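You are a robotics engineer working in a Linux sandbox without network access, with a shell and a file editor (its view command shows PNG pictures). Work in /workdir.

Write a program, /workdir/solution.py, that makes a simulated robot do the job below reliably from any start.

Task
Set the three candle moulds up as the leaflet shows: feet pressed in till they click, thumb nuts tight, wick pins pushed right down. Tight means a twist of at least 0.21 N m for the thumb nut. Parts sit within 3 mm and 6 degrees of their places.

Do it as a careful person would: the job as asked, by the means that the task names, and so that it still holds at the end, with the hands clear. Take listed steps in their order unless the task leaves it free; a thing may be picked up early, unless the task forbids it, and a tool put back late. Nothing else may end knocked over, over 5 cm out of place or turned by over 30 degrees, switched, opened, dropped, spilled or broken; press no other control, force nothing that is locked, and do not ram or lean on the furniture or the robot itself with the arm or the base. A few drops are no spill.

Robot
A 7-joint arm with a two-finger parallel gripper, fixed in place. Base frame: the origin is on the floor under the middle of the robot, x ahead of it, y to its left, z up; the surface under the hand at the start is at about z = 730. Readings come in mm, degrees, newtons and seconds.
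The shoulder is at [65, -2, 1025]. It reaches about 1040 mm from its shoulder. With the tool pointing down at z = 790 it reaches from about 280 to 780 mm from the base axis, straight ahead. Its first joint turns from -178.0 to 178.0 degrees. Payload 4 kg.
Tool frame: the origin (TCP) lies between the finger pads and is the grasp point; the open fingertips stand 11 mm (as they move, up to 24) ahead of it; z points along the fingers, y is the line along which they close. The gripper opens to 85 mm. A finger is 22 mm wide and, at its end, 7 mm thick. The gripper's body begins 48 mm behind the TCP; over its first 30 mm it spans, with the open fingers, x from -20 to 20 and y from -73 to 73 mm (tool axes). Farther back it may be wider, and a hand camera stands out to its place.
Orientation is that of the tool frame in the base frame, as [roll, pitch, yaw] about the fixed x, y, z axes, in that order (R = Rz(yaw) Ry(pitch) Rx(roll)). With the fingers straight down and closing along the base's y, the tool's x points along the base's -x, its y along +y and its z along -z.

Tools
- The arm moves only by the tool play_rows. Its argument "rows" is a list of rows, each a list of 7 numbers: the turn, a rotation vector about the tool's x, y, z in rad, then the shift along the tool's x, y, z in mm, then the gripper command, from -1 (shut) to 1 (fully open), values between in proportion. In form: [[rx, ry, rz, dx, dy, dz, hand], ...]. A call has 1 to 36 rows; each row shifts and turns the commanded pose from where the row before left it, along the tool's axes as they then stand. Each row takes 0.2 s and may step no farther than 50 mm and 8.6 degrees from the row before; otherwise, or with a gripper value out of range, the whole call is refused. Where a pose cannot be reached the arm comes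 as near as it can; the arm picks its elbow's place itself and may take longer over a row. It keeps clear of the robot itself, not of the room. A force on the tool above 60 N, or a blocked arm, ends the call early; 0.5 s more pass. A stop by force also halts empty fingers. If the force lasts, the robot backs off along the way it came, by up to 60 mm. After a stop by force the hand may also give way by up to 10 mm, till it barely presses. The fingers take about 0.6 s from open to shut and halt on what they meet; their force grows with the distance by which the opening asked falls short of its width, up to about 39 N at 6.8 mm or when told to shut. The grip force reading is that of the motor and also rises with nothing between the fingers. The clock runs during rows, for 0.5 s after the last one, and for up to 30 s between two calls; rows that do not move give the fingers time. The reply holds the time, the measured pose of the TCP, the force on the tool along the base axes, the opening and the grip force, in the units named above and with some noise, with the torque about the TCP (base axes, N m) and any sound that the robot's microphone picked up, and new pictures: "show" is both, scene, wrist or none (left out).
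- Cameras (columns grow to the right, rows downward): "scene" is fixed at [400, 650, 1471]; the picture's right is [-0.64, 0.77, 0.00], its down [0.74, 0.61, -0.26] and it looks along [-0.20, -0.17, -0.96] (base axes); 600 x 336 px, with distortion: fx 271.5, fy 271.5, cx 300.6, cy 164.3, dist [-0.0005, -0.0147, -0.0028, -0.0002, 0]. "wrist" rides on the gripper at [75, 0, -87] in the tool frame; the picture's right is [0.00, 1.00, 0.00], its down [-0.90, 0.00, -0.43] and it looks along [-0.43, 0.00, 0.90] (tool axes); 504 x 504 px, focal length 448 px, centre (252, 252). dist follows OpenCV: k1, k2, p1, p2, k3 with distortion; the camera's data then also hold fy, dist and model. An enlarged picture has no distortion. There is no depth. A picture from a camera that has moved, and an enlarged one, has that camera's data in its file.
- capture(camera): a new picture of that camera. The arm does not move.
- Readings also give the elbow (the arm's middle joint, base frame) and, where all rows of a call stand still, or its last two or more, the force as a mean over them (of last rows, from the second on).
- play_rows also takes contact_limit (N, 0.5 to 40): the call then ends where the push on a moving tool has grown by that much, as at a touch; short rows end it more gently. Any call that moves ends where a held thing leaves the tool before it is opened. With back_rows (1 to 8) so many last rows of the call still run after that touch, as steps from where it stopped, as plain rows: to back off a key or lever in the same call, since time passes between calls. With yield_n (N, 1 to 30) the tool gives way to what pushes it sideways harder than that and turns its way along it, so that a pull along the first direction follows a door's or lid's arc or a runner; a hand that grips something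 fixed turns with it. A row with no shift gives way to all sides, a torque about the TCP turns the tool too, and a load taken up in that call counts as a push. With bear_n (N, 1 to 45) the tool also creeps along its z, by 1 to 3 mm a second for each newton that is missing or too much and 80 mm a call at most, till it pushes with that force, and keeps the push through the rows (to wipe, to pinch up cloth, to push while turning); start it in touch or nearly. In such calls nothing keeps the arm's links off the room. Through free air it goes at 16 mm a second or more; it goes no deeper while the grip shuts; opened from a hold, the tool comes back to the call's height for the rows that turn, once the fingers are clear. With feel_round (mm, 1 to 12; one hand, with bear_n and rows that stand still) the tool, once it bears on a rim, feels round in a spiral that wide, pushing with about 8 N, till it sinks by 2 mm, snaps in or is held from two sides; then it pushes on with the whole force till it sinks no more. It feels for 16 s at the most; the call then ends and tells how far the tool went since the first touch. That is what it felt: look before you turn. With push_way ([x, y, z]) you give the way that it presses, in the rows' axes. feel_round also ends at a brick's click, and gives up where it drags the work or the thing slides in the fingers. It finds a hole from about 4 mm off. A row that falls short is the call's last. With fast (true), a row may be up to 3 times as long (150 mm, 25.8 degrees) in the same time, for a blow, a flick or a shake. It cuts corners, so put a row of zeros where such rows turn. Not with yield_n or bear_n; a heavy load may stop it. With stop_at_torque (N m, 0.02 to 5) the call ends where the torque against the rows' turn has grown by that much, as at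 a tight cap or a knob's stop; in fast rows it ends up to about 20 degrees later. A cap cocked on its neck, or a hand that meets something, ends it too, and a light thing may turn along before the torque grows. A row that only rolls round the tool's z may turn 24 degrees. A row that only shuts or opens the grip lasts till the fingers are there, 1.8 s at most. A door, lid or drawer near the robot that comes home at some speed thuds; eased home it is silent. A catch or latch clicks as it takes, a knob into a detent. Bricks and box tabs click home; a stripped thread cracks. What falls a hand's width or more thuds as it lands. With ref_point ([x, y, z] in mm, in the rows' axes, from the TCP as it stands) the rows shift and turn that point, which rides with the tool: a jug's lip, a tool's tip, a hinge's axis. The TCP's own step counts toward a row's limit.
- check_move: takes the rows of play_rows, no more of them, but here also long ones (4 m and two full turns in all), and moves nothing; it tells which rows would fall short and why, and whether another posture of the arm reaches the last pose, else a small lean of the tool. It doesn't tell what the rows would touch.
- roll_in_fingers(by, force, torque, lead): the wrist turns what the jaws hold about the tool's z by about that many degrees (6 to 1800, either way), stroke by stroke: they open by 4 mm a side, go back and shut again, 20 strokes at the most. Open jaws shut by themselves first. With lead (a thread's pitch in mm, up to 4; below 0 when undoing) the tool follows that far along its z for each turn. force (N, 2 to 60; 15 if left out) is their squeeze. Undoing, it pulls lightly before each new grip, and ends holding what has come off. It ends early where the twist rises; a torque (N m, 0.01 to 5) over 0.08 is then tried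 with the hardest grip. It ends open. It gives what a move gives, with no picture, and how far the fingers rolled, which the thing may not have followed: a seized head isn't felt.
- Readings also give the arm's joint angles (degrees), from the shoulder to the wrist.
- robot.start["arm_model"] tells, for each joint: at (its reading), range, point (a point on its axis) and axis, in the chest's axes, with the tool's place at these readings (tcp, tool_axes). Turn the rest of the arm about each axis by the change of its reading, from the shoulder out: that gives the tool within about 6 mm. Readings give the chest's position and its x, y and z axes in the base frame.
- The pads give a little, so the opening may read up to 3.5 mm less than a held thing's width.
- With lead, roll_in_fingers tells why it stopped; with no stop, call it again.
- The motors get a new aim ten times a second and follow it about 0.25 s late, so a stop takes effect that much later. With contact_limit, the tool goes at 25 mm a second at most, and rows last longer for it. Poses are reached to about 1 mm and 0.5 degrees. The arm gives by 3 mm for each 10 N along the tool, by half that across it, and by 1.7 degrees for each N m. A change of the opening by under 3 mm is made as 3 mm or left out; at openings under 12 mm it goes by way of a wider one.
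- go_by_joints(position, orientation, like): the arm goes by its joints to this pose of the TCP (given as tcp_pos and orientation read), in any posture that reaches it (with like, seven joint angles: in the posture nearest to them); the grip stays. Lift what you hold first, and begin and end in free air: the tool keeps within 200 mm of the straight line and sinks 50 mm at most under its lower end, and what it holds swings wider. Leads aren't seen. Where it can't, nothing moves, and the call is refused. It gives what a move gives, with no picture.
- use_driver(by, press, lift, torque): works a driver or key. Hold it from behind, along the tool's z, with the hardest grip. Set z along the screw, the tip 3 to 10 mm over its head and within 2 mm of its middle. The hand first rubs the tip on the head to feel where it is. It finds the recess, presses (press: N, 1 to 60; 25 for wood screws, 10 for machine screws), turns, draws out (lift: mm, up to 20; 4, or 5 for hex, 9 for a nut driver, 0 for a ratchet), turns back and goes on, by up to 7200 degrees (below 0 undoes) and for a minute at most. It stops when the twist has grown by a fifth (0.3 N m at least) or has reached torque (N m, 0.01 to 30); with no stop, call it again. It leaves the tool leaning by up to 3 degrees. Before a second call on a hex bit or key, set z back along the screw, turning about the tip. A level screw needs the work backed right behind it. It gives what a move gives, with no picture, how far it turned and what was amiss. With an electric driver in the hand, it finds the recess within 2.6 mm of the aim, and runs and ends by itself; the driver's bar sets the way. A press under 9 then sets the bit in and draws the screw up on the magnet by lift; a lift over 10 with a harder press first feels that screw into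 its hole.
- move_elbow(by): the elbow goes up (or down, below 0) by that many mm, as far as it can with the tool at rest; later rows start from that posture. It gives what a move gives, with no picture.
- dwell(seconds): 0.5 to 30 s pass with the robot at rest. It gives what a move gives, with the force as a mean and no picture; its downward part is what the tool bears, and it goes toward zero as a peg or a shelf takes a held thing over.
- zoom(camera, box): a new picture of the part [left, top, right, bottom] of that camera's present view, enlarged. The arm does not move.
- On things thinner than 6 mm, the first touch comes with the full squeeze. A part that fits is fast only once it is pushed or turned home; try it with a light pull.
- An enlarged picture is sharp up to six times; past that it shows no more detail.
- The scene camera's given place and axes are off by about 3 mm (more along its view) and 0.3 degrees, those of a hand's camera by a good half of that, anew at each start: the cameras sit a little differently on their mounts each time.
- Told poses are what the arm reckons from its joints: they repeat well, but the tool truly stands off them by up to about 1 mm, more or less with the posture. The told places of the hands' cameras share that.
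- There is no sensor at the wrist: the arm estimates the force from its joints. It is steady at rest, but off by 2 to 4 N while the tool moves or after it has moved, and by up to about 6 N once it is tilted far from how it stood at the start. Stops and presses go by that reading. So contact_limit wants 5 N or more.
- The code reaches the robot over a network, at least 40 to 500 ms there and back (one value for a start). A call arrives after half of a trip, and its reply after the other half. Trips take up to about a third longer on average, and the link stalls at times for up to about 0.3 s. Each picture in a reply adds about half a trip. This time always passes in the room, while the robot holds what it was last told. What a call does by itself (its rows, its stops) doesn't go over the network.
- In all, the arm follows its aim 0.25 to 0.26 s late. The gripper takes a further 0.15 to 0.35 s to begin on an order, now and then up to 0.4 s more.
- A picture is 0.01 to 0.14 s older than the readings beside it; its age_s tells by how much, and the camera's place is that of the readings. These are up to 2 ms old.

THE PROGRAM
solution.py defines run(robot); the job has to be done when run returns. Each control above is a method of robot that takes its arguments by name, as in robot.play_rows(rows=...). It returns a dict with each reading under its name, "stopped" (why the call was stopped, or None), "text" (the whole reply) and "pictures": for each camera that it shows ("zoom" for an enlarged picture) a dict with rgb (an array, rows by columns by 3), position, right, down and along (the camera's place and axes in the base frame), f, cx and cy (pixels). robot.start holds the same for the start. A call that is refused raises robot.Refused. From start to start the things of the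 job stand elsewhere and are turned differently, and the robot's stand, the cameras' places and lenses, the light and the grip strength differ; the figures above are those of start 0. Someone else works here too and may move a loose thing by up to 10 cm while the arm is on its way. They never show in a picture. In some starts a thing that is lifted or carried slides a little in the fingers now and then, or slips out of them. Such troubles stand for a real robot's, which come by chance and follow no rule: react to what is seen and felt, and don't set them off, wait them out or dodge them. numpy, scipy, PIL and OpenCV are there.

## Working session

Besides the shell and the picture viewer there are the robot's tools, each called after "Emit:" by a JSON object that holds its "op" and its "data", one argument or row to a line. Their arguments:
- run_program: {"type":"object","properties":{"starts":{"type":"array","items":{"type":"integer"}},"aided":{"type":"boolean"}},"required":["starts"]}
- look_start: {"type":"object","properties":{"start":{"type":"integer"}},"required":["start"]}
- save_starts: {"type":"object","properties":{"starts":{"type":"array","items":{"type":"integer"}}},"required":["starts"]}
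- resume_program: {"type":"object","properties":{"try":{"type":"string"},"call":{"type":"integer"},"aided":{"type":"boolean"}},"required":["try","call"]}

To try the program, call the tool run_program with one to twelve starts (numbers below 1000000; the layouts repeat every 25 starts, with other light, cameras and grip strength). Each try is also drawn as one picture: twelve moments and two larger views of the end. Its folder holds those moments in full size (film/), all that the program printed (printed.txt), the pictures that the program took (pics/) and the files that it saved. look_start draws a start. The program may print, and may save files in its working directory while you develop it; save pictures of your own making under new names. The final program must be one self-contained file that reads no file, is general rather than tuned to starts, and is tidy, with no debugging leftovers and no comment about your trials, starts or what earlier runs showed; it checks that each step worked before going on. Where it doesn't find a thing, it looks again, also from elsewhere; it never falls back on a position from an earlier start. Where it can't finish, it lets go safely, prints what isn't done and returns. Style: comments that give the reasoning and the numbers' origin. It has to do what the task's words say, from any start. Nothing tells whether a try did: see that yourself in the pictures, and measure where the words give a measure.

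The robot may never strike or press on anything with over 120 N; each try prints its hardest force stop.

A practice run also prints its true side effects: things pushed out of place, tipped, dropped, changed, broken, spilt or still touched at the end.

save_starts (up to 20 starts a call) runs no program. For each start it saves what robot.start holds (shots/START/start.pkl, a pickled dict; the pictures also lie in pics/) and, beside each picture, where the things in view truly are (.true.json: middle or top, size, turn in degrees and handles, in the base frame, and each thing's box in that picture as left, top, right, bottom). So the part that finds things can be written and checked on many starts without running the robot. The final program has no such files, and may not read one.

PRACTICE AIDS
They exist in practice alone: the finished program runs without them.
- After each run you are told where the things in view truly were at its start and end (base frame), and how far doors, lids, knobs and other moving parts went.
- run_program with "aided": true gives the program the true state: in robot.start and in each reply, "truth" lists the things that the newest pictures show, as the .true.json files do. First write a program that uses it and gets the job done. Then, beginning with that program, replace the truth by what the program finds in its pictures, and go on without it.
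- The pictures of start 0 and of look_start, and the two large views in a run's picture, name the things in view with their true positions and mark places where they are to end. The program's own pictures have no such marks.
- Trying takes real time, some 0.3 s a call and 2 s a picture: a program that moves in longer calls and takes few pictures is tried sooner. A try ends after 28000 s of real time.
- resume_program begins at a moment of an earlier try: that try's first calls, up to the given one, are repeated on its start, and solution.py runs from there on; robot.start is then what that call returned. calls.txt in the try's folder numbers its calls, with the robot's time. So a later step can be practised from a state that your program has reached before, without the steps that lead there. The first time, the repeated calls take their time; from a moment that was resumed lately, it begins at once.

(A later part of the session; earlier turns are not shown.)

Emit:
{"op": "run_program", "data": {
  "starts": [19,10]
}}

```text
start 19: the program crashed; ended at 340 s after 227 calls; force stops 0; side effects: mould foot is still touched; picture: runs/024_start19/film.png
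truly, at the start (base frame, mm): square mould tube middle [587.0, 103.0, 779.0], turned 106.0 degrees; wick pin middle [554.0, 430.0, 799.0], turned -90.0 degrees; round mould tube middle [276.0, 227.0, 779.0], turned 80.0 degrees; wick pin middle [554.0, 371.0, 799.0], turned -90.0 degrees; six-sided mould tube middle [346.0, 176.0, 779.0], turned 92.0 degrees; wick pin middle [554.0, 309.0, 799.0], turned -90.0 degrees; wick bridge middle [348.0, 370.0, 746.0], turned -90.0 degrees; square mould foot middle [448.0, 638.0, 753.0], turned 162.0 degrees; round mould foot middle [399.0, 565.0, 753.0], turned -170.0 degrees; six-sided mould foot middle [338.0, 651.0, 753.0], turned -2.0 degrees; thumb nut middle [285.0, 574.0, 747.0], turned 52.0 degrees; thumb nut middle [306.0, 325.0, 747.0], turned 168.0 degrees; mould base plate middle [450.0, 370.0, 809.0], turned -90.0 degrees; candle mould board middle [420.0, 370.0, 754.0], turned -90.0 degrees; candle mould leaflet middle [706.0, 435.0, 863.0], turned -91.0 degrees
truly, at the end (base frame, mm): square mould tube middle [587.0, 103.0, 779.0], turned 106.0 degrees; wick pin middle [554.0, 430.0, 799.0], turned -90.0 degrees; round mould tube middle [276.0, 227.0, 779.0], turned 80.0 degrees; wick pin middle [554.0, 371.0, 799.0], turned -90.0 degrees; six-sided mould tube middle [346.0, 176.0, 779.0], turned 92.0 degrees; wick pin middle [554.0, 309.0, 799.0], turned -90.0 degrees; wick bridge middle [348.0, 370.0, 746.0], turned -90.0 degrees; square mould foot middle [461.0, 131.0, 785.0], turned 30.0 degrees; round mould foot middle [399.0, 565.0, 753.0], turned -170.0 degrees; six-sided mould foot middle [338.0, 651.0, 753.0], turned -2.0 degrees; thumb nut middle [285.0, 574.0, 747.0], turned 52.0 degrees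; thumb nut middle [306.0, 325.0, 747.0], turned 168.0 degrees; candle tin lid middle [680.0, 110.0, 737.0], turned -90.0 degrees; leaf cloth middle [584.0, -62.0, 751.0], its own corners [[485.0, -50.0, 740.0], [573.0, -29.0, 731.0], [739.0, 1.0, 740.0], [584.0, -172.0, 732.0]], 28% lying open; mould base plate middle [450.0, 370.0, 809.0], turned -90.0 degrees; candle mould board middle [420.0, 370.0, 754.0], turned -90.0 degrees
Trouble: the square foot doesn't go in
Trouble: the square foot doesn't go in
Trouble: the square foot doesn't go in
Trouble: the arm fell short
Trouble: the arm fell short
Trouble: the arm fell short
Traceback (most recent call last):
  File "solution.py", line 1611, in run
    job.work()
    ~~~~~~~~^^
  File "solution.py", line 1601, in work
    self.attend_to(part, lambda: self.finish(part))
    ~~~~~~~~~~~~~~^^^^^^^^^^^^^^^^^^^^^^^^^^^^^^^^^
  File "solution.py", line 1649, in new
    r = old(self, *a, **k)
  File "solution.py", line 1585, in attend_to
    raise Trouble(str(trouble))
<run_path>.Trouble: the arm fell short

start 10: the program crashed; ended at 353 s after 164 calls; force stops 0; side effects: none; picture: runs/024_start10/film.png
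truly, at the start (base frame, mm): square mould tube middle [660.0, 156.0, 779.0], turned 160.0 degrees; wick pin middle [654.0, 430.0, 799.0], turned -90.0 degrees; round mould tube middle [403.0, 183.0, 779.0], turned -102.0 degrees; wick pin middle [654.0, 371.0, 799.0], turned -90.0 degrees; six-sided mould tube middle [538.0, 123.0, 779.0], turned 139.0 degrees; wick pin middle [654.0, 309.0, 799.0], turned -90.0 degrees; wick bridge middle [448.0, 370.0, 746.0], turned -90.0 degrees; square mould foot middle [504.0, 630.0, 753.0], turned -33.0 degrees; round mould foot middle [617.0, 577.0, 753.0], turned -139.0 degrees; six-sided mould foot middle [376.0, 569.0, 753.0], turned 57.0 degrees; thumb nut middle [381.0, 411.0, 747.0], turned 139.0 degrees; thumb nut middle [353.0, 238.0, 747.0], turned -84.0 degrees; mould base plate middle [550.0, 370.0, 809.0], turned -90.0 degrees; candle mould board middle [520.0, 370.0, 754.0], turned -90.0 degrees
truly, at the end (base frame, mm): square mould tube middle [660.0, 156.0, 779.0], turned 160.0 degrees; wick pin middle [654.0, 430.0, 799.0], turned -90.0 degrees; round mould tube middle [403.0, 183.0, 779.0], turned -102.0 degrees; wick pin middle [654.0, 371.0, 799.0], turned -90.0 degrees; six-sided mould tube middle [538.0, 123.0, 779.0], turned 139.0 degrees; wick pin middle [654.0, 309.0, 799.0], turned -90.0 degrees; wick bridge middle [448.0, 370.0, 746.0], turned -90.0 degrees; square mould foot middle [550.0, 445.0, 766.0], turned 0.0 degrees; round mould foot middle [617.0, 577.0, 753.0], turned -139.0 degrees; six-sided mould foot middle [376.0, 569.0, 753.0], turned 57.0 degrees; thumb nut middle [381.0, 411.0, 747.0], turned 139.0 degrees; thumb nut middle [353.0, 238.0, 747.0], turned -84.0 degrees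; mould base plate middle [550.0, 370.0, 809.0], turned -90.0 degrees; candle mould board middle [520.0, 370.0, 754.0], turned -90.0 degrees; candle mould leaflet middle [865.0, 422.0, 863.0], turned -102.0 degrees; folded yellow t-shirt middle [730.0, 796.0, 740.0], turned -91.0 degrees
Trouble: the square foot slipped out
Trouble: the square foot slipped out
Trouble: the arm fell short
Trouble: the arm fell short
Trouble: the arm fell short
Trouble: the arm fell short
Traceback (most recent call last):
  File "solution.py", line 1611, in run
    job.work()
    ~~~~~~~~^^
  File "solution.py", line 1601, in work
    self.attend_to(part, lambda: self.finish(part))
    ~~~~~~~~~~~~~~^^^^^^^^^^^^^^^^^^^^^^^^^^^^^^^^^
  File "solution.py", line 1649, in new
    r = old(self, *a, **k)
  File "solution.py", line 1585, in attend_to
    raise Trouble(str(trouble))
<run_path>.Trouble: the arm fell short
```

```bash
cd /workdir && cut -c1-260 runs/024_start19/log.txt | head -75; echo; sed -n '18,70p' runs/024_start10/log.txt | cut -c1-260
```

```text
   3      7   flat 0.57 [452.5 370.6 739. ] y-91.1 t0.0
   5     11   flat 0.58 [448.6 370.4 739. ] y-88.8 t0.0
   7     15   flat 0.6 [447.4 370.9 739. ] y-91.1 t0.0
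   9     20   flat 0.66 [450.5 370.6 739. ] y90.0 t0.0
  34     72   flat 0.83 [421.5 369.8 730. ] y90.0 t0.0
  34     72   find round foot 8 [(0.86, [400, 565, 753], 0)] 0s 
  34     72   find wick pin 8 [(0.81, [555, 372, 800], 1)] 0s 
  34     72   find wick pin 8 [(0.76, [555, 308, 799], 1)] 0s 
  34     72   find wick pin 8 [(0.79, [555, 430, 800], 1)] 0s 
  34     72   find thumb nut 8 [(0.81, [307, 325, 747], 0)] 0s 
  34     72   find thumb nut 8 [(0.8, [286, 574, 747], 0)] 0s 
  34     72   find six-sided foot 8 [(0.82, [339, 651, 753], 0)] 0s 
  34     72   find square foot 8 [(0.82, [449, 638, 753], 0)] 0s 
  34     72   find bridge 8 [(0.96, [349, 370, 746], 0)] 5s 
  34     72   find round tube 8 [(0.8, [277, 227, 779], 0)] 1s 
  34     72   find six-sided tube 8 [(0.79, [347, 176, 779], 0)] 1s 
  34     72   find square tube 8 [(0.82, [587, 103, 779], 0)] 2s 
  34     72 stock mount [-0.01  0.8  -3.75] [450.5 370.  739. ] y90.0 t0.0 16553
  34     72 == square foot [448.8 638.  739. ] y72.3 t0.0 real 51s
  34     72   grasp (0.0, 15.0, 0.0, 0.0) staged lean 15
  37     95   gate square foot 0.93 moved [ 0.1 -0.2 -0. ] tilt 0.0 [v1]
  43    104   took 49.0
  45    112   held [  0.91 304.  ] slid [0.6 0.1 0.5] 0.3 ['[v2]']
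  47    115      * play_rows {'contact_limit': 5} [458.2, 134.1, 769.5] F [0.5, -0.8, 2.2] w 49.0 ["stopped in row 5: the force on the tool changed by as much as was asked; the commanded pose now lies on the row's line, as far along as the tool got"]
  49    118   grasp (0.0, -15.0, 1.0, 0.0) direct lean 15
  52    124   gate square foot 0.89 moved [ 0.1 -0.4 -0.5] tilt 0.0 [v3]
  58    133   took 49.0
  60    138   held [  0.85 297.  ] slid [-0.7  0.  -0.3] 0.2 ['[v4]']
  64    141   held [  0.85 297.  ] slid [ 0. -0. -0.] 0.0 ['[v5]']
  68    146   glide miss [ 0.   -0.03  1.64] 0.21
  69    147      * play_rows {'contact_limit': 6} [449.9, 299.2, 789.0] F [1.1, -1.8, 1.3] w 49.0 ["stopped in row 4: the force on the tool changed by as much as was asked; the commanded pose now lies on the row's line, as far along as the tool got"]
  71    149   held [  0.87 297.  ] slid [-0.  0.  0.] 0.0 ['[v6]']
  75    152   held [  0.86 297.  ] slid [ 0. -0. -0.] 0.0 ['[v7]']
  79    157   glide miss [ 0.08 -0.56  2.47] 0.21
  80    158      * play_rows {'contact_limit': 6} [450.3, 298.3, 788.9] F [-0.7, -1.3, 1.9] w 49.0 ["stopped in row 4: the force on the tool changed by as much as was asked; the commanded pose now lies on the row's line, as far along as the tool got"]
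  82    160   held [  0.85 297.  ] slid [-0.  0.  0.] 0.0 ['[v8]']
  86    163   held [  0.85 297.  ] slid [ 0. -0. -0.] 0.0 ['[v9]']
  90    168   glide miss [-0.21 -0.09  1.65] 0.32
  91    170      * play_rows {'contact_limit': 6} [449.9, 299.4, 789.2] F [-1.0, -2.1, 0.7] w 49.0 ["stopped in row 4: the force on the tool changed by as much as was asked; the commanded pose now lies on the row's line, as far along as the tool got"]
  93    171   held [  0.87 297.  ] slid [-0. -0.  0.] 0.0 ['[v10]']
  97    174   held [  0.85 297.  ] slid [ 0. -0. -0.] 0.0 ['[v11]']
 101    179   glide miss [0.14 0.37 2.13] 0.22
 102    180      * play_rows {'contact_limit': 6} [450.0, 298.8, 789.0] F [0.3, -2.9, 0.8] w 49.0 ["stopped in row 4: the force on the tool changed by as much as was asked; the commanded pose now lies on the row's line, as far along as the tool got"]
 103    182 !! TROUBLE Trouble("the square foot doesn't go in") put_in:1425 < install:1476 < finish:1594 < <lambda>:1601 < attend_to:1582
 105    187   held [  0.88 297.  ] slid [-0.1  0.   0.1] 0.1 ['[v12]']
 107    190      * play_rows {'contact_limit': 5} [466.0, 132.0, 771.0] F [-0.7, -1.9, 1.0] w 49.0 ["stopped in row 5: the force on the tool changed by as much as was asked; the commanded pose now lies on the row's line, as far along as the tool got"]
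 109    193   grasp (0.0, -15.0, 1.0, 0.0) direct lean 15
 112    197   gate square foot 0.9 moved [ 0.4 -0.3 -0.5] tilt 0.0 [v13]
 118    206   took 49.0
 120    211   held [  0.91 297.  ] slid [-0.5  0.  -0. ] 0.4 ['[v14]']
 124    214   held [  0.89 297.  ] slid [ 0.1  0.  -0.1] 0.0 ['[v15]']
 128    219   glide miss [-0.14  0.1   2.02] 0.38
 129    221      * play_rows {'contact_limit': 6} [450.3, 299.0, 789.4] F [0.4, -1.6, 1.3] w 49.0 ["stopped in row 4: the force on the tool changed by as much as was asked; the commanded pose now lies on the row's line, as far along as the tool got"]
 131    222   held [  0.88 297.  ] slid [-0. -0.  0.] 0.1 ['[v16]']
 135    226   held [  0.89 297.  ] slid [ 0.  0. -0.] 0.0 ['[v17]']
 139    230   glide miss [ 0.18 -0.21  2.03] 0.25
 140    232      * play_rows {'contact_limit': 6} [449.3, 299.7, 789.4] F [-0.4, -0.7, 0.4] w 49.0 ["stopped in row 4: the force on the tool changed by as much as was asked; the commanded pose now lies on the row's line, as far along as the tool got"]
 142    233   held [  0.9 297. ] slid [-0.1 -0.   0. ] 0.1 ['[v18]']
 146    236   held [  0.89 297.  ] slid [ 0.1  0.  -0.1] 0.1 ['[v19]']
 150    241   glide miss [-0.42  0.11  2.2 ] 0.25
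 151    242      * play_rows {'contact_limit': 6} [449.8, 299.2, 789.6] F [-0.5, -1.9, -0.2] w 49.0 ["stopped in row 4: the force on the tool changed by as much as was asked; the commanded pose now lies on the row's line, as far along as the tool got"]
 153    244   held [  0.9 297. ] slid [-0.   0.   0.1] 0.0 ['[v20]']
 157    247   held [  0.88 297.  ] slid [ 0.1  0.  -0. ] 0.1 ['[v21]']
 161    252   glide miss [-0.12  0.15  2.12] 0.37
 162    253      * play_rows {'contact_limit': 6} [450.3, 299.0, 789.4] F [0.8, -2.0, 1.1] w 49.0 ["stopped in row 4: the force on the tool changed by as much as was asked; the commanded pose now lies on the row's line, as far along as the tool got"]
 163    255 !! TROUBLE Trouble("the square foot doesn't go in") put_in:1425 < install:1476 < finish:1594 < <lambda>:1601 < attend_to:1582
 165    260   held [  0.88 297.  ] slid [-0.1 -0.   0.1] 0.2 ['[v22]']
 167    263      * play_rows {'contact_limit': 5} [464.6, 131.5, 771.3] F [-0.6, -1.6, -0.1] w 49.0 ["stopped in row 5: the force on the tool changed by as much as was asked; the commanded pose now lies on the row's line, as far along as the tool got"]
 169    266   grasp (0.0, -15.0, 1.0, 0.0) direct lean 15
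 172    269   gate square foot 0.91 moved [-0.1 -0.3 -0.3] tilt 0.0 [v23]
 178    279   took 49.0
 180    284   held [  0.88 297.  ] slid [-0.2  0.  -0.1] 0.2 ['[v24]']
 184    287   held [  0.85 297.  ] slid [ 0.  0. -0.] 0.1 ['[v25]']
 188    292   glide miss [0.37 0.22 2.2 ] 0.88
 189    294      * play_rows {'contact_limit': 6} [450.4, 298.7, 789.6] F [0.5, -2.1, 0.5] w 49.0 ["stopped in row 4: the force on the tool changed by as much as was asked; the commanded pose now lies on the row's line, as far along as the tool got"]

  41    115   find wick pin 2 [(0.5, [774, 292, 772], 46), (0.5, [774, 292, 772], 46), (0.5, [774, 292, 772], 46), (0.5, [774, 292, 772], 46)] 4s ['[v5]', '[v6]']
  45    126   find wick pin 2 [(0.38, [283, 758, 793], 174), (0.37, [296, 673, 789], 160), (0.36, [301, 624, 769], 45), (0.35, [283, 757, 795], 175)] 4s ['[v7]', '[v8]']
  49    136   find wick pin 2 [(0.4, [279, 800, 789], 179), (0.38, [280, 802, 789], 178), (0.38, [280, 802, 789], 178), (0.38, [280, 802, 789], 178)] 4s ['[v9]', '[v10]']
  53    148   find wick pin 2 [(0.29, [425, 366, 797], 20), (0.29, [425, 366, 797], 20), (0.23, [423, 424, 796], 25), (0.22, [426, 365, 801], 19)] 1s ['[v11]', '[v12]']
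  57    156   find wick pin 2 [(0.52, [774, 288, 768], 50), (0.49, [774, 292, 773], 46), (0.49, [774, 292, 773], 46), (0.49, [774, 292, 773], 46)] 4s ['[v13]', '[v14]']
  61    168   find wick pin 2 [(0.27, [301, 790, 773], 47), (0.26, [301, 790, 773], 47), (0.26, [301, 790, 773], 47), (0.25, [315, 705, 791], 1)] 4s ['[v15]', '[v16]']
  61    168 stock mount [ 0.05  0.42 -0.  ] [550.6 370.6 739. ] y-90.0 t0.0 15180
  61    168 == square foot [504.9 630.6 739. ] y56.6 t0.0 real 121s
  61    168   grasp (0.0, 15.0, 0.0, 0.0) staged lean 15
  64    178   gate square foot 0.91 moved [-0.5 -0.3  0. ] tilt 0.0 [v17]
  70    187   took 49.2
  72    190   held [  0.9 319. ] slid [ 0.1 -0.3  0.9] 0.3 ['[v18]']
  76    196   grasp (0.0, -15.0, 1.0, 0.0) direct lean 15
  79    203   gate square foot 0.87 moved [ 0.1 -0.4 -0.3] tilt 0.0 [v19]
  85    212   took 49.2
  86    215      * play_rows {} [495.1, 606.1, 933.6] F [2.4, 0.6, 0.5] w 22.8 ['stopped in row 4: the held thing left the tool; the commanded pose is now the measured one']
  86    215 !! TROUBLE Trouble('the square foot slipped out') check:1158 < travel:1166 < hover:1366 < put_in:1408 < install:1476 < finish:1594 < <lambda>:1601 < attend_to:1582
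  92    226   find square foot 2 [(0.83, [492, 610, 753], 0)] 0s ['[v20]', '[v21]']
  92    226   grasp (0.0, -15.0, 1.0, 0.0) direct lean 15
  95    235   gate square foot 0.87 moved [ 0.  -0.4  0. ] tilt 0.0 [v22]
 101    243      * play_rows {} [488.6, 608.1, 821.9] F [3.0, 0.5, -0.3] w 38.0 ['stopped in row 6: the held thing left the tool; the commanded pose is now the measured one']
 101    243 !! TROUBLE Trouble('the square foot slipped out') check:1158 < take:1355 < install:1469 < finish:1594 < <lambda>:1601 < attend_to:1582
 107    256   find square foot 2 [(0.85, [491, 609, 753], 0)] 0s ['[v23]', '[v24]']
 107    256   grasp (0.0, 15.0, 0.0, 0.0) staged lean 15
 110    262   gate square foot 0.92 moved [-0.5  0.3  0. ] tilt 0.0 [v25]
 116    271   took 48.8
 118    273   held [  0.92 320.  ] slid [-0.4 -0.3  0.4] 0.3 ['[v26]']
 122    279   grasp (0.0, -15.0, 1.0, 0.0) direct lean 15
 125    287   gate square foot 0.88 moved [ 0.4 -0.1 -0. ] tilt 0.0 [v27]
 131    296   took 48.8
 134    308   held [  0.91 286.  ] slid [ 0.5 -0.3 -0.3] 0.6 ['[v28]']
 138    311   held [  0.91 286.  ] slid [ 0.1  0.  -0.1] 0.1 ['[v29]']
 142    315   glide miss [-0.04 -0.44  1.99] 4.78
 143    317      * play_rows {'contact_limit': 6} [550.7, 441.8, 784.3] F [1.2, -1.3, 0.1] w 48.8 ["stopped in row 7: the force on the tool changed by as much as was asked; the commanded pose now lies on the row's line, as far along as the tool got"]
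 146    320   inspect 1.9 [  0.53 282.  ] [0.2 0.3 0. ] y-179.8 t0.0 [v30]
 148    329 !! TROUBLE Trouble('the arm fell short') travel:1168 < press:1455 < seat:1487 < finish:1595 < <lambda>:1601 < attend_to:1582
 152    335 !! TROUBLE Trouble('the arm fell short') travel:1168 < press:1455 < seat:1487 < finish:1595 < <lambda>:1601 < attend_to:1582
 156    341 !! TROUBLE Trouble('the arm fell short') travel:1168 < press:1455 < seat:1487 < finish:1595 < <lambda>:1601 < attend_to:1582
 160    347 !! TROUBLE Trouble('the arm fell short') travel:1168 < press:1455 < seat:1487 < finish:1595 < <lambda>:1601 < attend_to:1582
```

```bash
cd /workdir && sed -n '1,17p' runs/024_start10/log.txt | cut -c1-240; sed -n '82,88p;98,102p;130,152p' runs/024_start10/arm.txt | cut -c1-200; tail -12 runs/024_start19/arm.txt | cut -c1-200
```

```text
   3      7   flat 0.95 [550.6 371.2 739. ] y-90.4 t0.0
   5     11   flat 0.86 [550.9 371.5 739. ] y-90.6 t0.0
  29     56   flat 0.87 [521.4 370.5 730. ] y-90.1 t0.0
  29     56   find round foot 8 [(0.89, [618, 578, 753], 0)] 0s 
  29     56   find wick pin 8 [(0.76, [655, 372, 800], 1)] 0s 
  29     56   find wick pin 8 [(0.37, [317, 769, 790], 1), (0.35, [428, 418, 792], 24), (0.35, [777, 288, 767], 47), (0.34, [317, 770, 790], 0)] 10s 
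  29     56   find wick pin 8 [(0.37, [317, 769, 790], 1), (0.35, [428, 418, 792], 24), (0.35, [777, 288, 767], 47), (0.34, [317, 770, 790], 0)] 10s 
  29     56   find thumb nut 8 [(0.77, [381, 412, 747], 0)] 0s 
  29     56   find thumb nut 8 [(0.79, [353, 239, 747], 0)] 0s 
  29     56   find six-sided foot 8 [(0.85, [377, 570, 753], 0)] 0s 
  29     56   find square foot 8 [(0.82, [505, 631, 753], 0)] 0s 
  29     56   find bridge 8 [(0.92, [449, 371, 747], 4)] 5s 
  29     56   find round tube 8 [(0.73, [403, 183, 779], 0)] 1s 
  29     56   find six-sided tube 8 [(0.77, [538, 124, 779], 0)] 2s 
  29     56   find square tube 8 [(0.83, [660, 157, 779], 0)] 2s 
  33     96   find wick pin 2 [(0.41, [279, 800, 789], 179), (0.41, [279, 800, 789], 179), (0.41, [279, 800, 789], 179), (0.41, [279, 800, 789], 179)] 4s ['[v1]', '[v2]']
  37    108   find wick pin 2 [] 0s ['[v3]', '[v4]']
122 play_rows 3 278.9 [482.2, 604.1, 823.9] [-179.9, -14.6, 15.1] [0.9, -0.3, 0.3] [0.1, 0.25, -0.08] 58.8 [66.9, 64.4, 24.6, 43.5, -13.7, 63.6, -37.8] None
123 play_rows 1 280.0 [482.4, 604.3, 823.6] [-179.9, -14.6, 15.1] [1.2, -0.2, 0.0] [0.09, 0.28, -0.06] 58.8 [66.8, 64.5, 24.6, 43.3, -13.7, 63.7, -37.8] None
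124 play_rows 29 286.6 [483.2, 604.3, 829.1] [179.9, 14.8, -165.4] [1.8, 0.8, 0.8] [-0.11, 0.24, -0.05] 58.8 [56.6, 63.8, -8.2, 42.1, 19.6, 64.8, 128.0] None
126 play_rows 2 288.1 [488.6, 605.7, 804.7] [-179.9, 15.2, -164.9] [-0.2, -0.1, 1.8] [0.0, 0.0, 0.1] 58.8 [56.5, 65.8, -8.0, 42.2, 20.2, 62.4, 128.1] None
127 play_rows 1 289.1 [491.8, 606.8, 792.3] [-179.8, 15.1, -164.9] [0.7, -0.2, 0.3] [-0.02, -0.02, -0.14] 58.8 [56.4, 67.3, -8.0, 41.2, 20.3, 62.1, 128.3] None
128 play_rows 2 290.7 [498.6, 608.1, 770.7] [-179.9, 14.6, -164.9] [2.1, -2.0, 1.3] [0.3, 0.29, 0.19] 58.8 [55.8, 69.9, -8.3, 39.2, 20.2, 61.7, 128.9] None
129 play_rows 1 291.8 [498.5, 608.3, 770.9] [-179.9, 14.6, -164.9] [2.3, -2.1, 1.2] [0.31, 0.31, 0.19] 58.8 [55.9, 69.9, -8.3, 39.2, 20.2, 61.7, 128.9] None
141 play_rows 1 314.0 [550.0, 441.0, 792.9] [179.9, 14.3, -89.9] [1.4, -0.6, 1.1] [-0.02, 0.13, 0.18] 48.8 [49.5, 57.5, 27.9, 67.9, -43.0, 57.1, -101.2] None
142 play_rows 1 314.9 [550.1, 441.1, 790.6] [179.9, 14.3, -89.9] [1.7, -1.0, -0.3] [0.09, 0.1, 0.18] 48.8 [49.5, 57.7, 27.8, 67.9, -43.1, 56.9, -101.1] None
143 play_rows 9 317.0 [550.7, 441.8, 784.3] [179.9, 14.3, -89.8] [1.2, -1.3, 0.1] [0.17, 0.11, 0.16] 48.8 [49.4, 58.2, 27.5, 67.9, -43.3, 56.3, -100.9] stopped in row 7: the force on the tool changed 
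144 play_rows 1 318.3 [550.7, 441.8, 784.3] [179.9, 14.3, -89.8] [1.5, -0.9, -0.4] [0.13, 0.12, 0.16] 58.8 [49.3, 58.2, 27.5, 68.0, -43.3, 56.3, -100.9] None
145 play_rows 3 319.7 [550.1, 426.2, 841.8] [179.9, 14.3, -89.8] [-0.1, -0.7, -1.8] [0.2, 0.01, 0.02] 58.8 [49.1, 52.7, 28.9, 68.4, -40.6, 61.1, -102.1] None
215 play_rows 1 319.3 [450.6, 300.6, 810.0] [-179.8, 18.8, 90.2] [0.8, -1.2, -0.6] [0.32, -0.04, 0.1] 49.0 [61.6, 51.1, 29.5, 81.3, -9.1, 64.4, 55.5] None
216 play_rows 1 320.3 [450.2, 300.3, 805.0] [-179.8, 18.9, 90.2] [0.8, -0.5, -0.3] [0.34, -0.04, 0.06] 49.0 [61.5, 51.6, 29.3, 81.5, -9.2, 63.9, 55.4] None
218 play_rows 1 321.7 [449.4, 299.9, 801.9] [179.7, 18.7, 90.0] [0.9, -0.4, -0.3] [0.32, -0.04, -0.13] 49.0 [61.8, 51.5, 29.3, 82.4, -9.2, 62.6, 55.1] None
219 play_rows 1 322.7 [449.2, 299.8, 798.6] [179.7, 18.7, 90.1] [0.1, -1.3, 0.4] [0.48, -0.14, 0.02] 49.0 [61.7, 51.8, 29.2, 82.5, -9.2, 62.3, 55.1] None
220 play_rows 1 323.8 [450.2, 300.3, 796.7] [179.7, 18.7, 90.0] [0.2, -1.9, 0.4] [0.45, -0.19, 0.0] 49.0 [61.6, 52.1, 29.1, 82.3, -9.3, 62.2, 55.1] None
221 play_rows 1 324.8 [449.6, 300.0, 793.5] [179.7, 18.7, 90.1] [0.2, -0.8, 0.6] [0.37, -0.14, -0.04] 49.0 [61.6, 52.2, 29.0, 82.6, -9.3, 61.7, 55.0] None
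222 play_rows 9 326.4 [450.0, 300.1, 792.3] [179.7, 18.7, 90.1] [0.3, -1.7, 0.5] [0.52, -0.07, -0.09] 49.0 [61.5, 52.4, 28.8, 82.5, -9.2, 61.7, 54.9] stopped in row 4: the force on the tool changed by
223 play_rows 3 327.8 [449.9, 300.0, 821.8] [179.7, 18.6, 90.0] [1.4, -0.8, 0.3] [0.22, 0.07, -0.19] 49.0 [61.6, 49.6, 29.1, 81.7, -8.0, 64.9, 54.8] None
224 play_rows 20 333.1 [466.4, 132.6, 806.9] [179.5, 19.1, 30.1] [0.9, -1.1, -0.6] [0.26, -0.02, -0.09] 49.0 [43.6, 50.9, 40.3, 89.6, -25.0, 69.2, 33.3] None
225 play_rows 6 335.3 [466.2, 133.4, 805.7] [-179.8, 18.8, 30.3] [0.5, -1.6, -0.3] [0.39, -0.06, -0.12] 49.0 [43.1, 50.7, 39.9, 89.8, -25.4, 69.0, 33.8] None
226 play_rows 6 337.4 [465.8, 133.2, 805.4] [-180.0, 19.3, 30.1] [1.7, -1.5, -0.8] [0.38, 0.17, -0.13] 49.0 [43.1, 51.1, 39.9, 89.4, -25.2, 69.5, 33.4] None
227 play_rows 6 339.5 [465.3, 133.9, 806.2] [180.0, 18.8, 30.1] [3.2, -1.3, 0.4] [0.42, 0.27, -0.08] 49.0 [43.3, 50.6, 39.9, 90.0, -25.3, 68.8, 33.4] None
```

```bash
cd /workdir; ls; wc -l src/*.py dev/*.py; cat dev/build.sh; cat src/a_shapes.py
```

```text
dev
pics
runs
shots
solution.py
src
start0
survey.py
tmp
   244 src/a_shapes.py
   208 src/b_vision.py
   197 src/c_arm.py
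   259 src/d_scene.py
   229 src/e_search.py
   474 src/f_job.py
    67 dev/core0.py
    11 dev/e1.py
    27 dev/e2.py
    15 dev/e3.py
    12 dev/e4.py
    24 dev/e5.py
    47 dev/geo.py
    52 dev/geo2.py
    98 dev/hooks.py
    41 dev/ld.py
    49 dev/lib0.py
    24 dev/lib1.py
    16 dev/mont.py
    10 dev/t1.py
     5 dev/vm.py
    93 dev/x0.py
    31 dev/x1.py
  2233 total
#!/bin/bash
# dev/build.sh [extra files]  -> solution.py
cd /workdir; cat src/*.py "$@" > solution.py; python -c "compile(open('solution.py').read(),'s','exec')"
"""Sets up the candle mould set as its leaflet shows: feet, tubes, bridge, thumb nuts, wick pins.

Every part has a known shape, whose edges are fitted to pictures of the hand's camera. A part is
measured where it lies, again in the fingers, and its place is measured just before it goes in.
Parts that lie on their side, lean, or are too far off for an upright hand are first stood on a
free spot of the board. Units are mm, degrees and newtons; a pose is a 4 x 4 matrix in the base
frame.
"""
import itertools
import re
from functools import cached_property
from typing import NamedTuple

import cv2
import numpy as np
from scipy import ndimage
from scipy.spatial import cKDTree
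from scipy.spatial.transform import Rotation

# ------------------------------------------------------------------------------------------------
# Poses
# ------------------------------------------------------------------------------------------------

UP = np.array([0.0, 0.0, 1.0])
EYE = np.eye(3)
DOWN = np.diag([1.0, -1.0, -1.0])   # the tool pointing down, its camera on the +x side


def first(items):
    return items[0]


def unit(v):
    return v / np.maximum(np.linalg.norm(v, axis=-1, keepdims=True), 1e-9)


def wrap(angle):
    return (angle + 180) % 360 - 180


def turn(axis, angle):
    """Rotation matrix about an axis (a vector, or 0, 1, 2 for x, y, z)."""
    axis = EYE[axis] if isinstance(axis, int) else unit(np.asarray(axis, float))
    return cv2.Rodrigues(axis * np.radians(angle))[0]


def pose(place=(0, 0, 0), axes=EYE):
    T = np.eye(4)
    T[:3, :3], T[:3, 3] = axes, place
    return T


def inverse(T):
    return pose(-T[:3, :3].T @ T[:3, 3], T[:3, :3].T)


def apply(T, points):
    return np.asarray(points) @ T[:3, :3].T + T[:3, 3]


def shifted(T, by):
    return pose(T[:3, 3] + by, T[:3, :3])


def backed(T, by):
    return shifted(T, -by * T[:3, 2])


def turned(T, R, about):
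    return pose(R @ (T[:3, 3] - about) + about, R @ T[:3, :3])


def angle_between(a, b):
    return np.degrees(np.arccos(np.clip(unit(a) @ unit(b), -1, 1)))


def distance(A, B):
    return np.linalg.norm(A[:3, 3] - B[:3, 3])


def turn_between(A, B):
    return np.degrees(np.arccos(np.clip((np.trace(A[:3, :3].T @ B[:3, :3]) - 1) / 2, -1, 1)))


def heading(v):
    return np.degrees(np.arctan2(v[1], v[0]))


def swing(a, b):
    """The smallest rotation that takes direction a to direction b."""
    axis = np.cross(a, b)
    return turn(axis if np.linalg.norm(axis) > 1e-9 else 0, angle_between(a, b))


def levelled(T, z):
    return pose([*T[:2, 3], z], turn(2, heading(T[:3, 0])))


def grid(T, half, step):
    """Points that fill a rectangle with these half sides, round the origin of the frame T."""
    x, y = (np.arange(-h, h + 0.01, step) for h in np.broadcast_to(half, 2))
    return apply(T, np.stack(np.meshgrid(x, y, [0.0], indexing="ij"), axis=-1).reshape(-1, 3))


# ------------------------------------------------------------------------------------------------
# Shapes. All sizes were measured in enlarged pictures of the parts, to about 0.2 mm. A shape's
# origin is the middle of its underside, as it stands in the finished set.
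# ------------------------------------------------------------------------------------------------

TABLE_Z = 730.0
BOARD_THICK = 9.0
BOARD_Z = TABLE_Z + BOARD_THICK
BOARD_HALF = np.array([290.0, 170.0])
PLATE_HALF = np.array([137.0, 39.8])
PLATE_THICK = 12.0
SEAT_HIGH = 6.0
FLANGE_HIGH = 17.0
FOOT_HIGH = 28.0
TUBE_LONG = 80.0
POST_X = 124.0
POST_TOP = 140.3
BRIDGE_THICK = 14.0
BRIDGE_Z = PLATE_THICK + FLANGE_HIGH + TUBE_LONG    # the bridge lies on the tubes
NUT_HIGH = 16.0
THREAD_LEAD = 1.25                                  # the posts are M8
PIN_ROD = 100.0
PIN_LONG = 121.0
HOLDER_HIGH = 40.0
HOLDER_PLACE = (0, 134, BOARD_THICK)                # the pins' holder is fixed to the board
ROUND = 32                                          # sides that stand for a circle

# For each mould: its sides, half its flange's width, and its seat's place along the plate.
MOULDS = {"square": (4, 24.5, -75.0), "round": (ROUND, 27.0, 0.0), "six-sided": (6, 26.5, 75.0)}


def lathe(sides, profile, creases=(), ribs=(), x=0.0, stretch=(1, 1)):
    """Faces and edges of a many-sided body with this profile of (half width, height) pairs.

    The rings listed in creases, and the corners along the stretches listed in ribs, always show
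    in a picture. Other edges have too little contrast, and count only where they form an outline.
    """
    a = 2 * np.pi * (np.arange(sides) + (0.5 if sides == 4 else 0)) / sides
    ring = np.c_[np.cos(a), np.sin(a)] / np.cos(np.pi / sides) * stretch
    V = np.array([np.c_[ring * r + [x, 0], np.full(sides, z)] for r, z in profile])
    W = np.roll(V, -1, axis=1)
    faces = np.stack([V[:-1], W[:-1], W[1:], V[1:]], axis=2)
    N = unit(np.cross(faces[:, :, 2] - faces[:, :, 0], faces[:, :, 3] - faces[:, :, 1]))
    edges = [(V[i, k], W[i, k], N[i - 1, k], N[i, k], i in creases)
             for i in range(1, len(profile) - 1) for k in range(sides)]
    edges += [(V[i, k], V[i + 1, k], N[i, k - 1], N[i, k], i in ribs and sides <= 6)
              for i in range(len(profile) - 1) for k in range(sides)]
    return faces.reshape(-1, 4, 3), [e for e in edges if e[2] @ e[3] < 0.9999]


def block(half, high, **marks):
    return lathe(4, [(0, 0), (1, 0), (1, high), (0, high)], stretch=half, **marks)


def hole(radius, x, z, side):
    """The mouth of a hole in a face at height z that looks up (side 1) or down (side -1)."""
    profile = [(radius + 0.1, z), (radius, z), (radius, z - 0.1 * side)][::side]
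    return lathe(16, profile, creases=[1], x=x)


def face_points(face, gap):
    a, b, c, d = face
    u = np.linspace(0, 1, 2 + int(max(np.linalg.norm([b - a, c - d], axis=1)) / gap))[:, None, None]
    v = np.linspace(0, 1, 2 + int(np.linalg.norm(d - a) / gap))[:, None]
    return ((a + u * (b - a)) * (1 - v) + (d + u * (c - d)) * v).reshape(-1, 3)


def thinned(points, cell):
    """One point for each cube of this size: the one farthest out from the points' middle."""
    points = points[np.argsort(-np.linalg.norm(points - points.mean(axis=0), axis=1))]
    return points[np.unique(np.round(points / cell), axis=0, return_index=True)[1]]


class Shape:
    """Faces that hide things, points along the edges, and a cloud of points on the surface."""

    def __init__(self, pieces, gap=2.0):
        self.pieces = pieces
        self.faces = np.concatenate([faces for faces, _ in pieces])
        a, b, n1, n2, crease = map(np.array, zip(*[e for _, edges in pieces for e in edges]))
        counts = np.maximum(1, np.round(np.linalg.norm(b - a, axis=1) / gap)).astype(int)
        i = np.repeat(np.arange(len(a)), counts)
        t = np.concatenate([(np.arange(n) + 0.5) / n for n in counts])
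        self.points = a[i] + t[:, None] * (b - a)[i]
        self.tangents, self.crease = unit(b - a)[i], crease[i]
        self.normals = n1[i], n2[i]
        corners = self.faces.reshape(-1, 3)
        self.low, self.high = corners.min(axis=0), corners.max(axis=0)
        self.middle = (self.low + self.high) / 2
        self.radius = np.linalg.norm(corners - self.middle, axis=1).max()
        self.cloud = thinned(np.concatenate([face_points(face, 3) for face in self.faces]), 4)


def joined(members):
    """One shape made of several, each given with its pose."""
    return Shape([(apply(T, faces), [(*apply(T, [a, b]), T[:3, :3] @ n1, T[:3, :3] @ n2, crease)
                                     for a, b, n1, n2, crease in edges])
                  for shape, T in members for faces, edges in shape.pieces], gap=2.5)


def foot_shape(sides, r):
    spigot = r - 6.5
    return Shape([lathe(sides, [(0, 0), (r - 0.8, 0), (r, 0.8), (r, FLANGE_HIGH),
                                (spigot, FLANGE_HIGH), (spigot, 23.9), (spigot - 2.5, FOOT_HIGH),
                                (12, FOOT_HIGH), (2.55, 16.6), (2.55, 0), (3, 0)],
                        creases=[3, 4, 6, 7, 8, 9], ribs=[2])])


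def tube_shape(sides, r):
    outer, inner = r - 3, r - 6
    return Shape([lathe(sides, [(inner, 1), (inner, 0), (outer, 0), (outer, TUBE_LONG),
                                (inner, TUBE_LONG), (inner, 1)], creases=[1, 2, 3, 4], ribs=[2])])


def plate_shape():
    z, top = PLATE_THICK, PLATE_THICK + SEAT_HIGH
    seats = [lathe(sides, [(r + 4, z), (r + 3.6, z), (r + 3.6, top), (r + 3.1, top),
                           (r + 0.6, top - 2.3), (r + 0.6, z), (r, z)], creases=[1, 5], x=x)
             for sides, r, x in MOULDS.values()]
    posts = [lathe(16, [(3.85, z), (3.85, POST_TOP - 0.9), (3, POST_TOP), (0, POST_TOP)],
                   creases=[2], x=x) for x in (-POST_X, POST_X)]
    return Shape(seats + posts + [block(PLATE_HALF, z - 0.5)], gap=3)


def bridge_shape():
    holes = [(4.25, -POST_X), (4.25, POST_X)] + [(2.1, x) for _, _, x in MOULDS.values()]
    return Shape([block((137.5, 12), BRIDGE_THICK, creases=[1, 2])]
                 + [hole(r, x, z, side) for r, x in holes
                    for z, side in ((BRIDGE_THICK, 1), (0, -1))], gap=3)


PLATE = plate_shape()
BRIDGE = bridge_shape()
BOARD = Shape([block(BOARD_HALF, BOARD_THICK)], gap=8)
HOLDER = Shape([block((85, 15), HOLDER_HIGH)], gap=3)
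NUT = Shape([lathe(12, [(4.4, 1), (4.4, 0), (8.2, 0), (8.2, 5.8), (14.5, 5.8), (14.5, 15),
                        (13.5, NUT_HIGH), (4.4, NUT_HIGH), (4.4, 1)], creases=[1, 2, 6, 7])],
            gap=1.5)
PIN = Shape([lathe(24, [(0, 0), (1.9, 0), (1.9, PIN_ROD), (5.8, PIN_ROD), (7.4, 101),
                        (7.4, 116.5), (5, PIN_LONG), (0, PIN_LONG)], creases=[6])])
```

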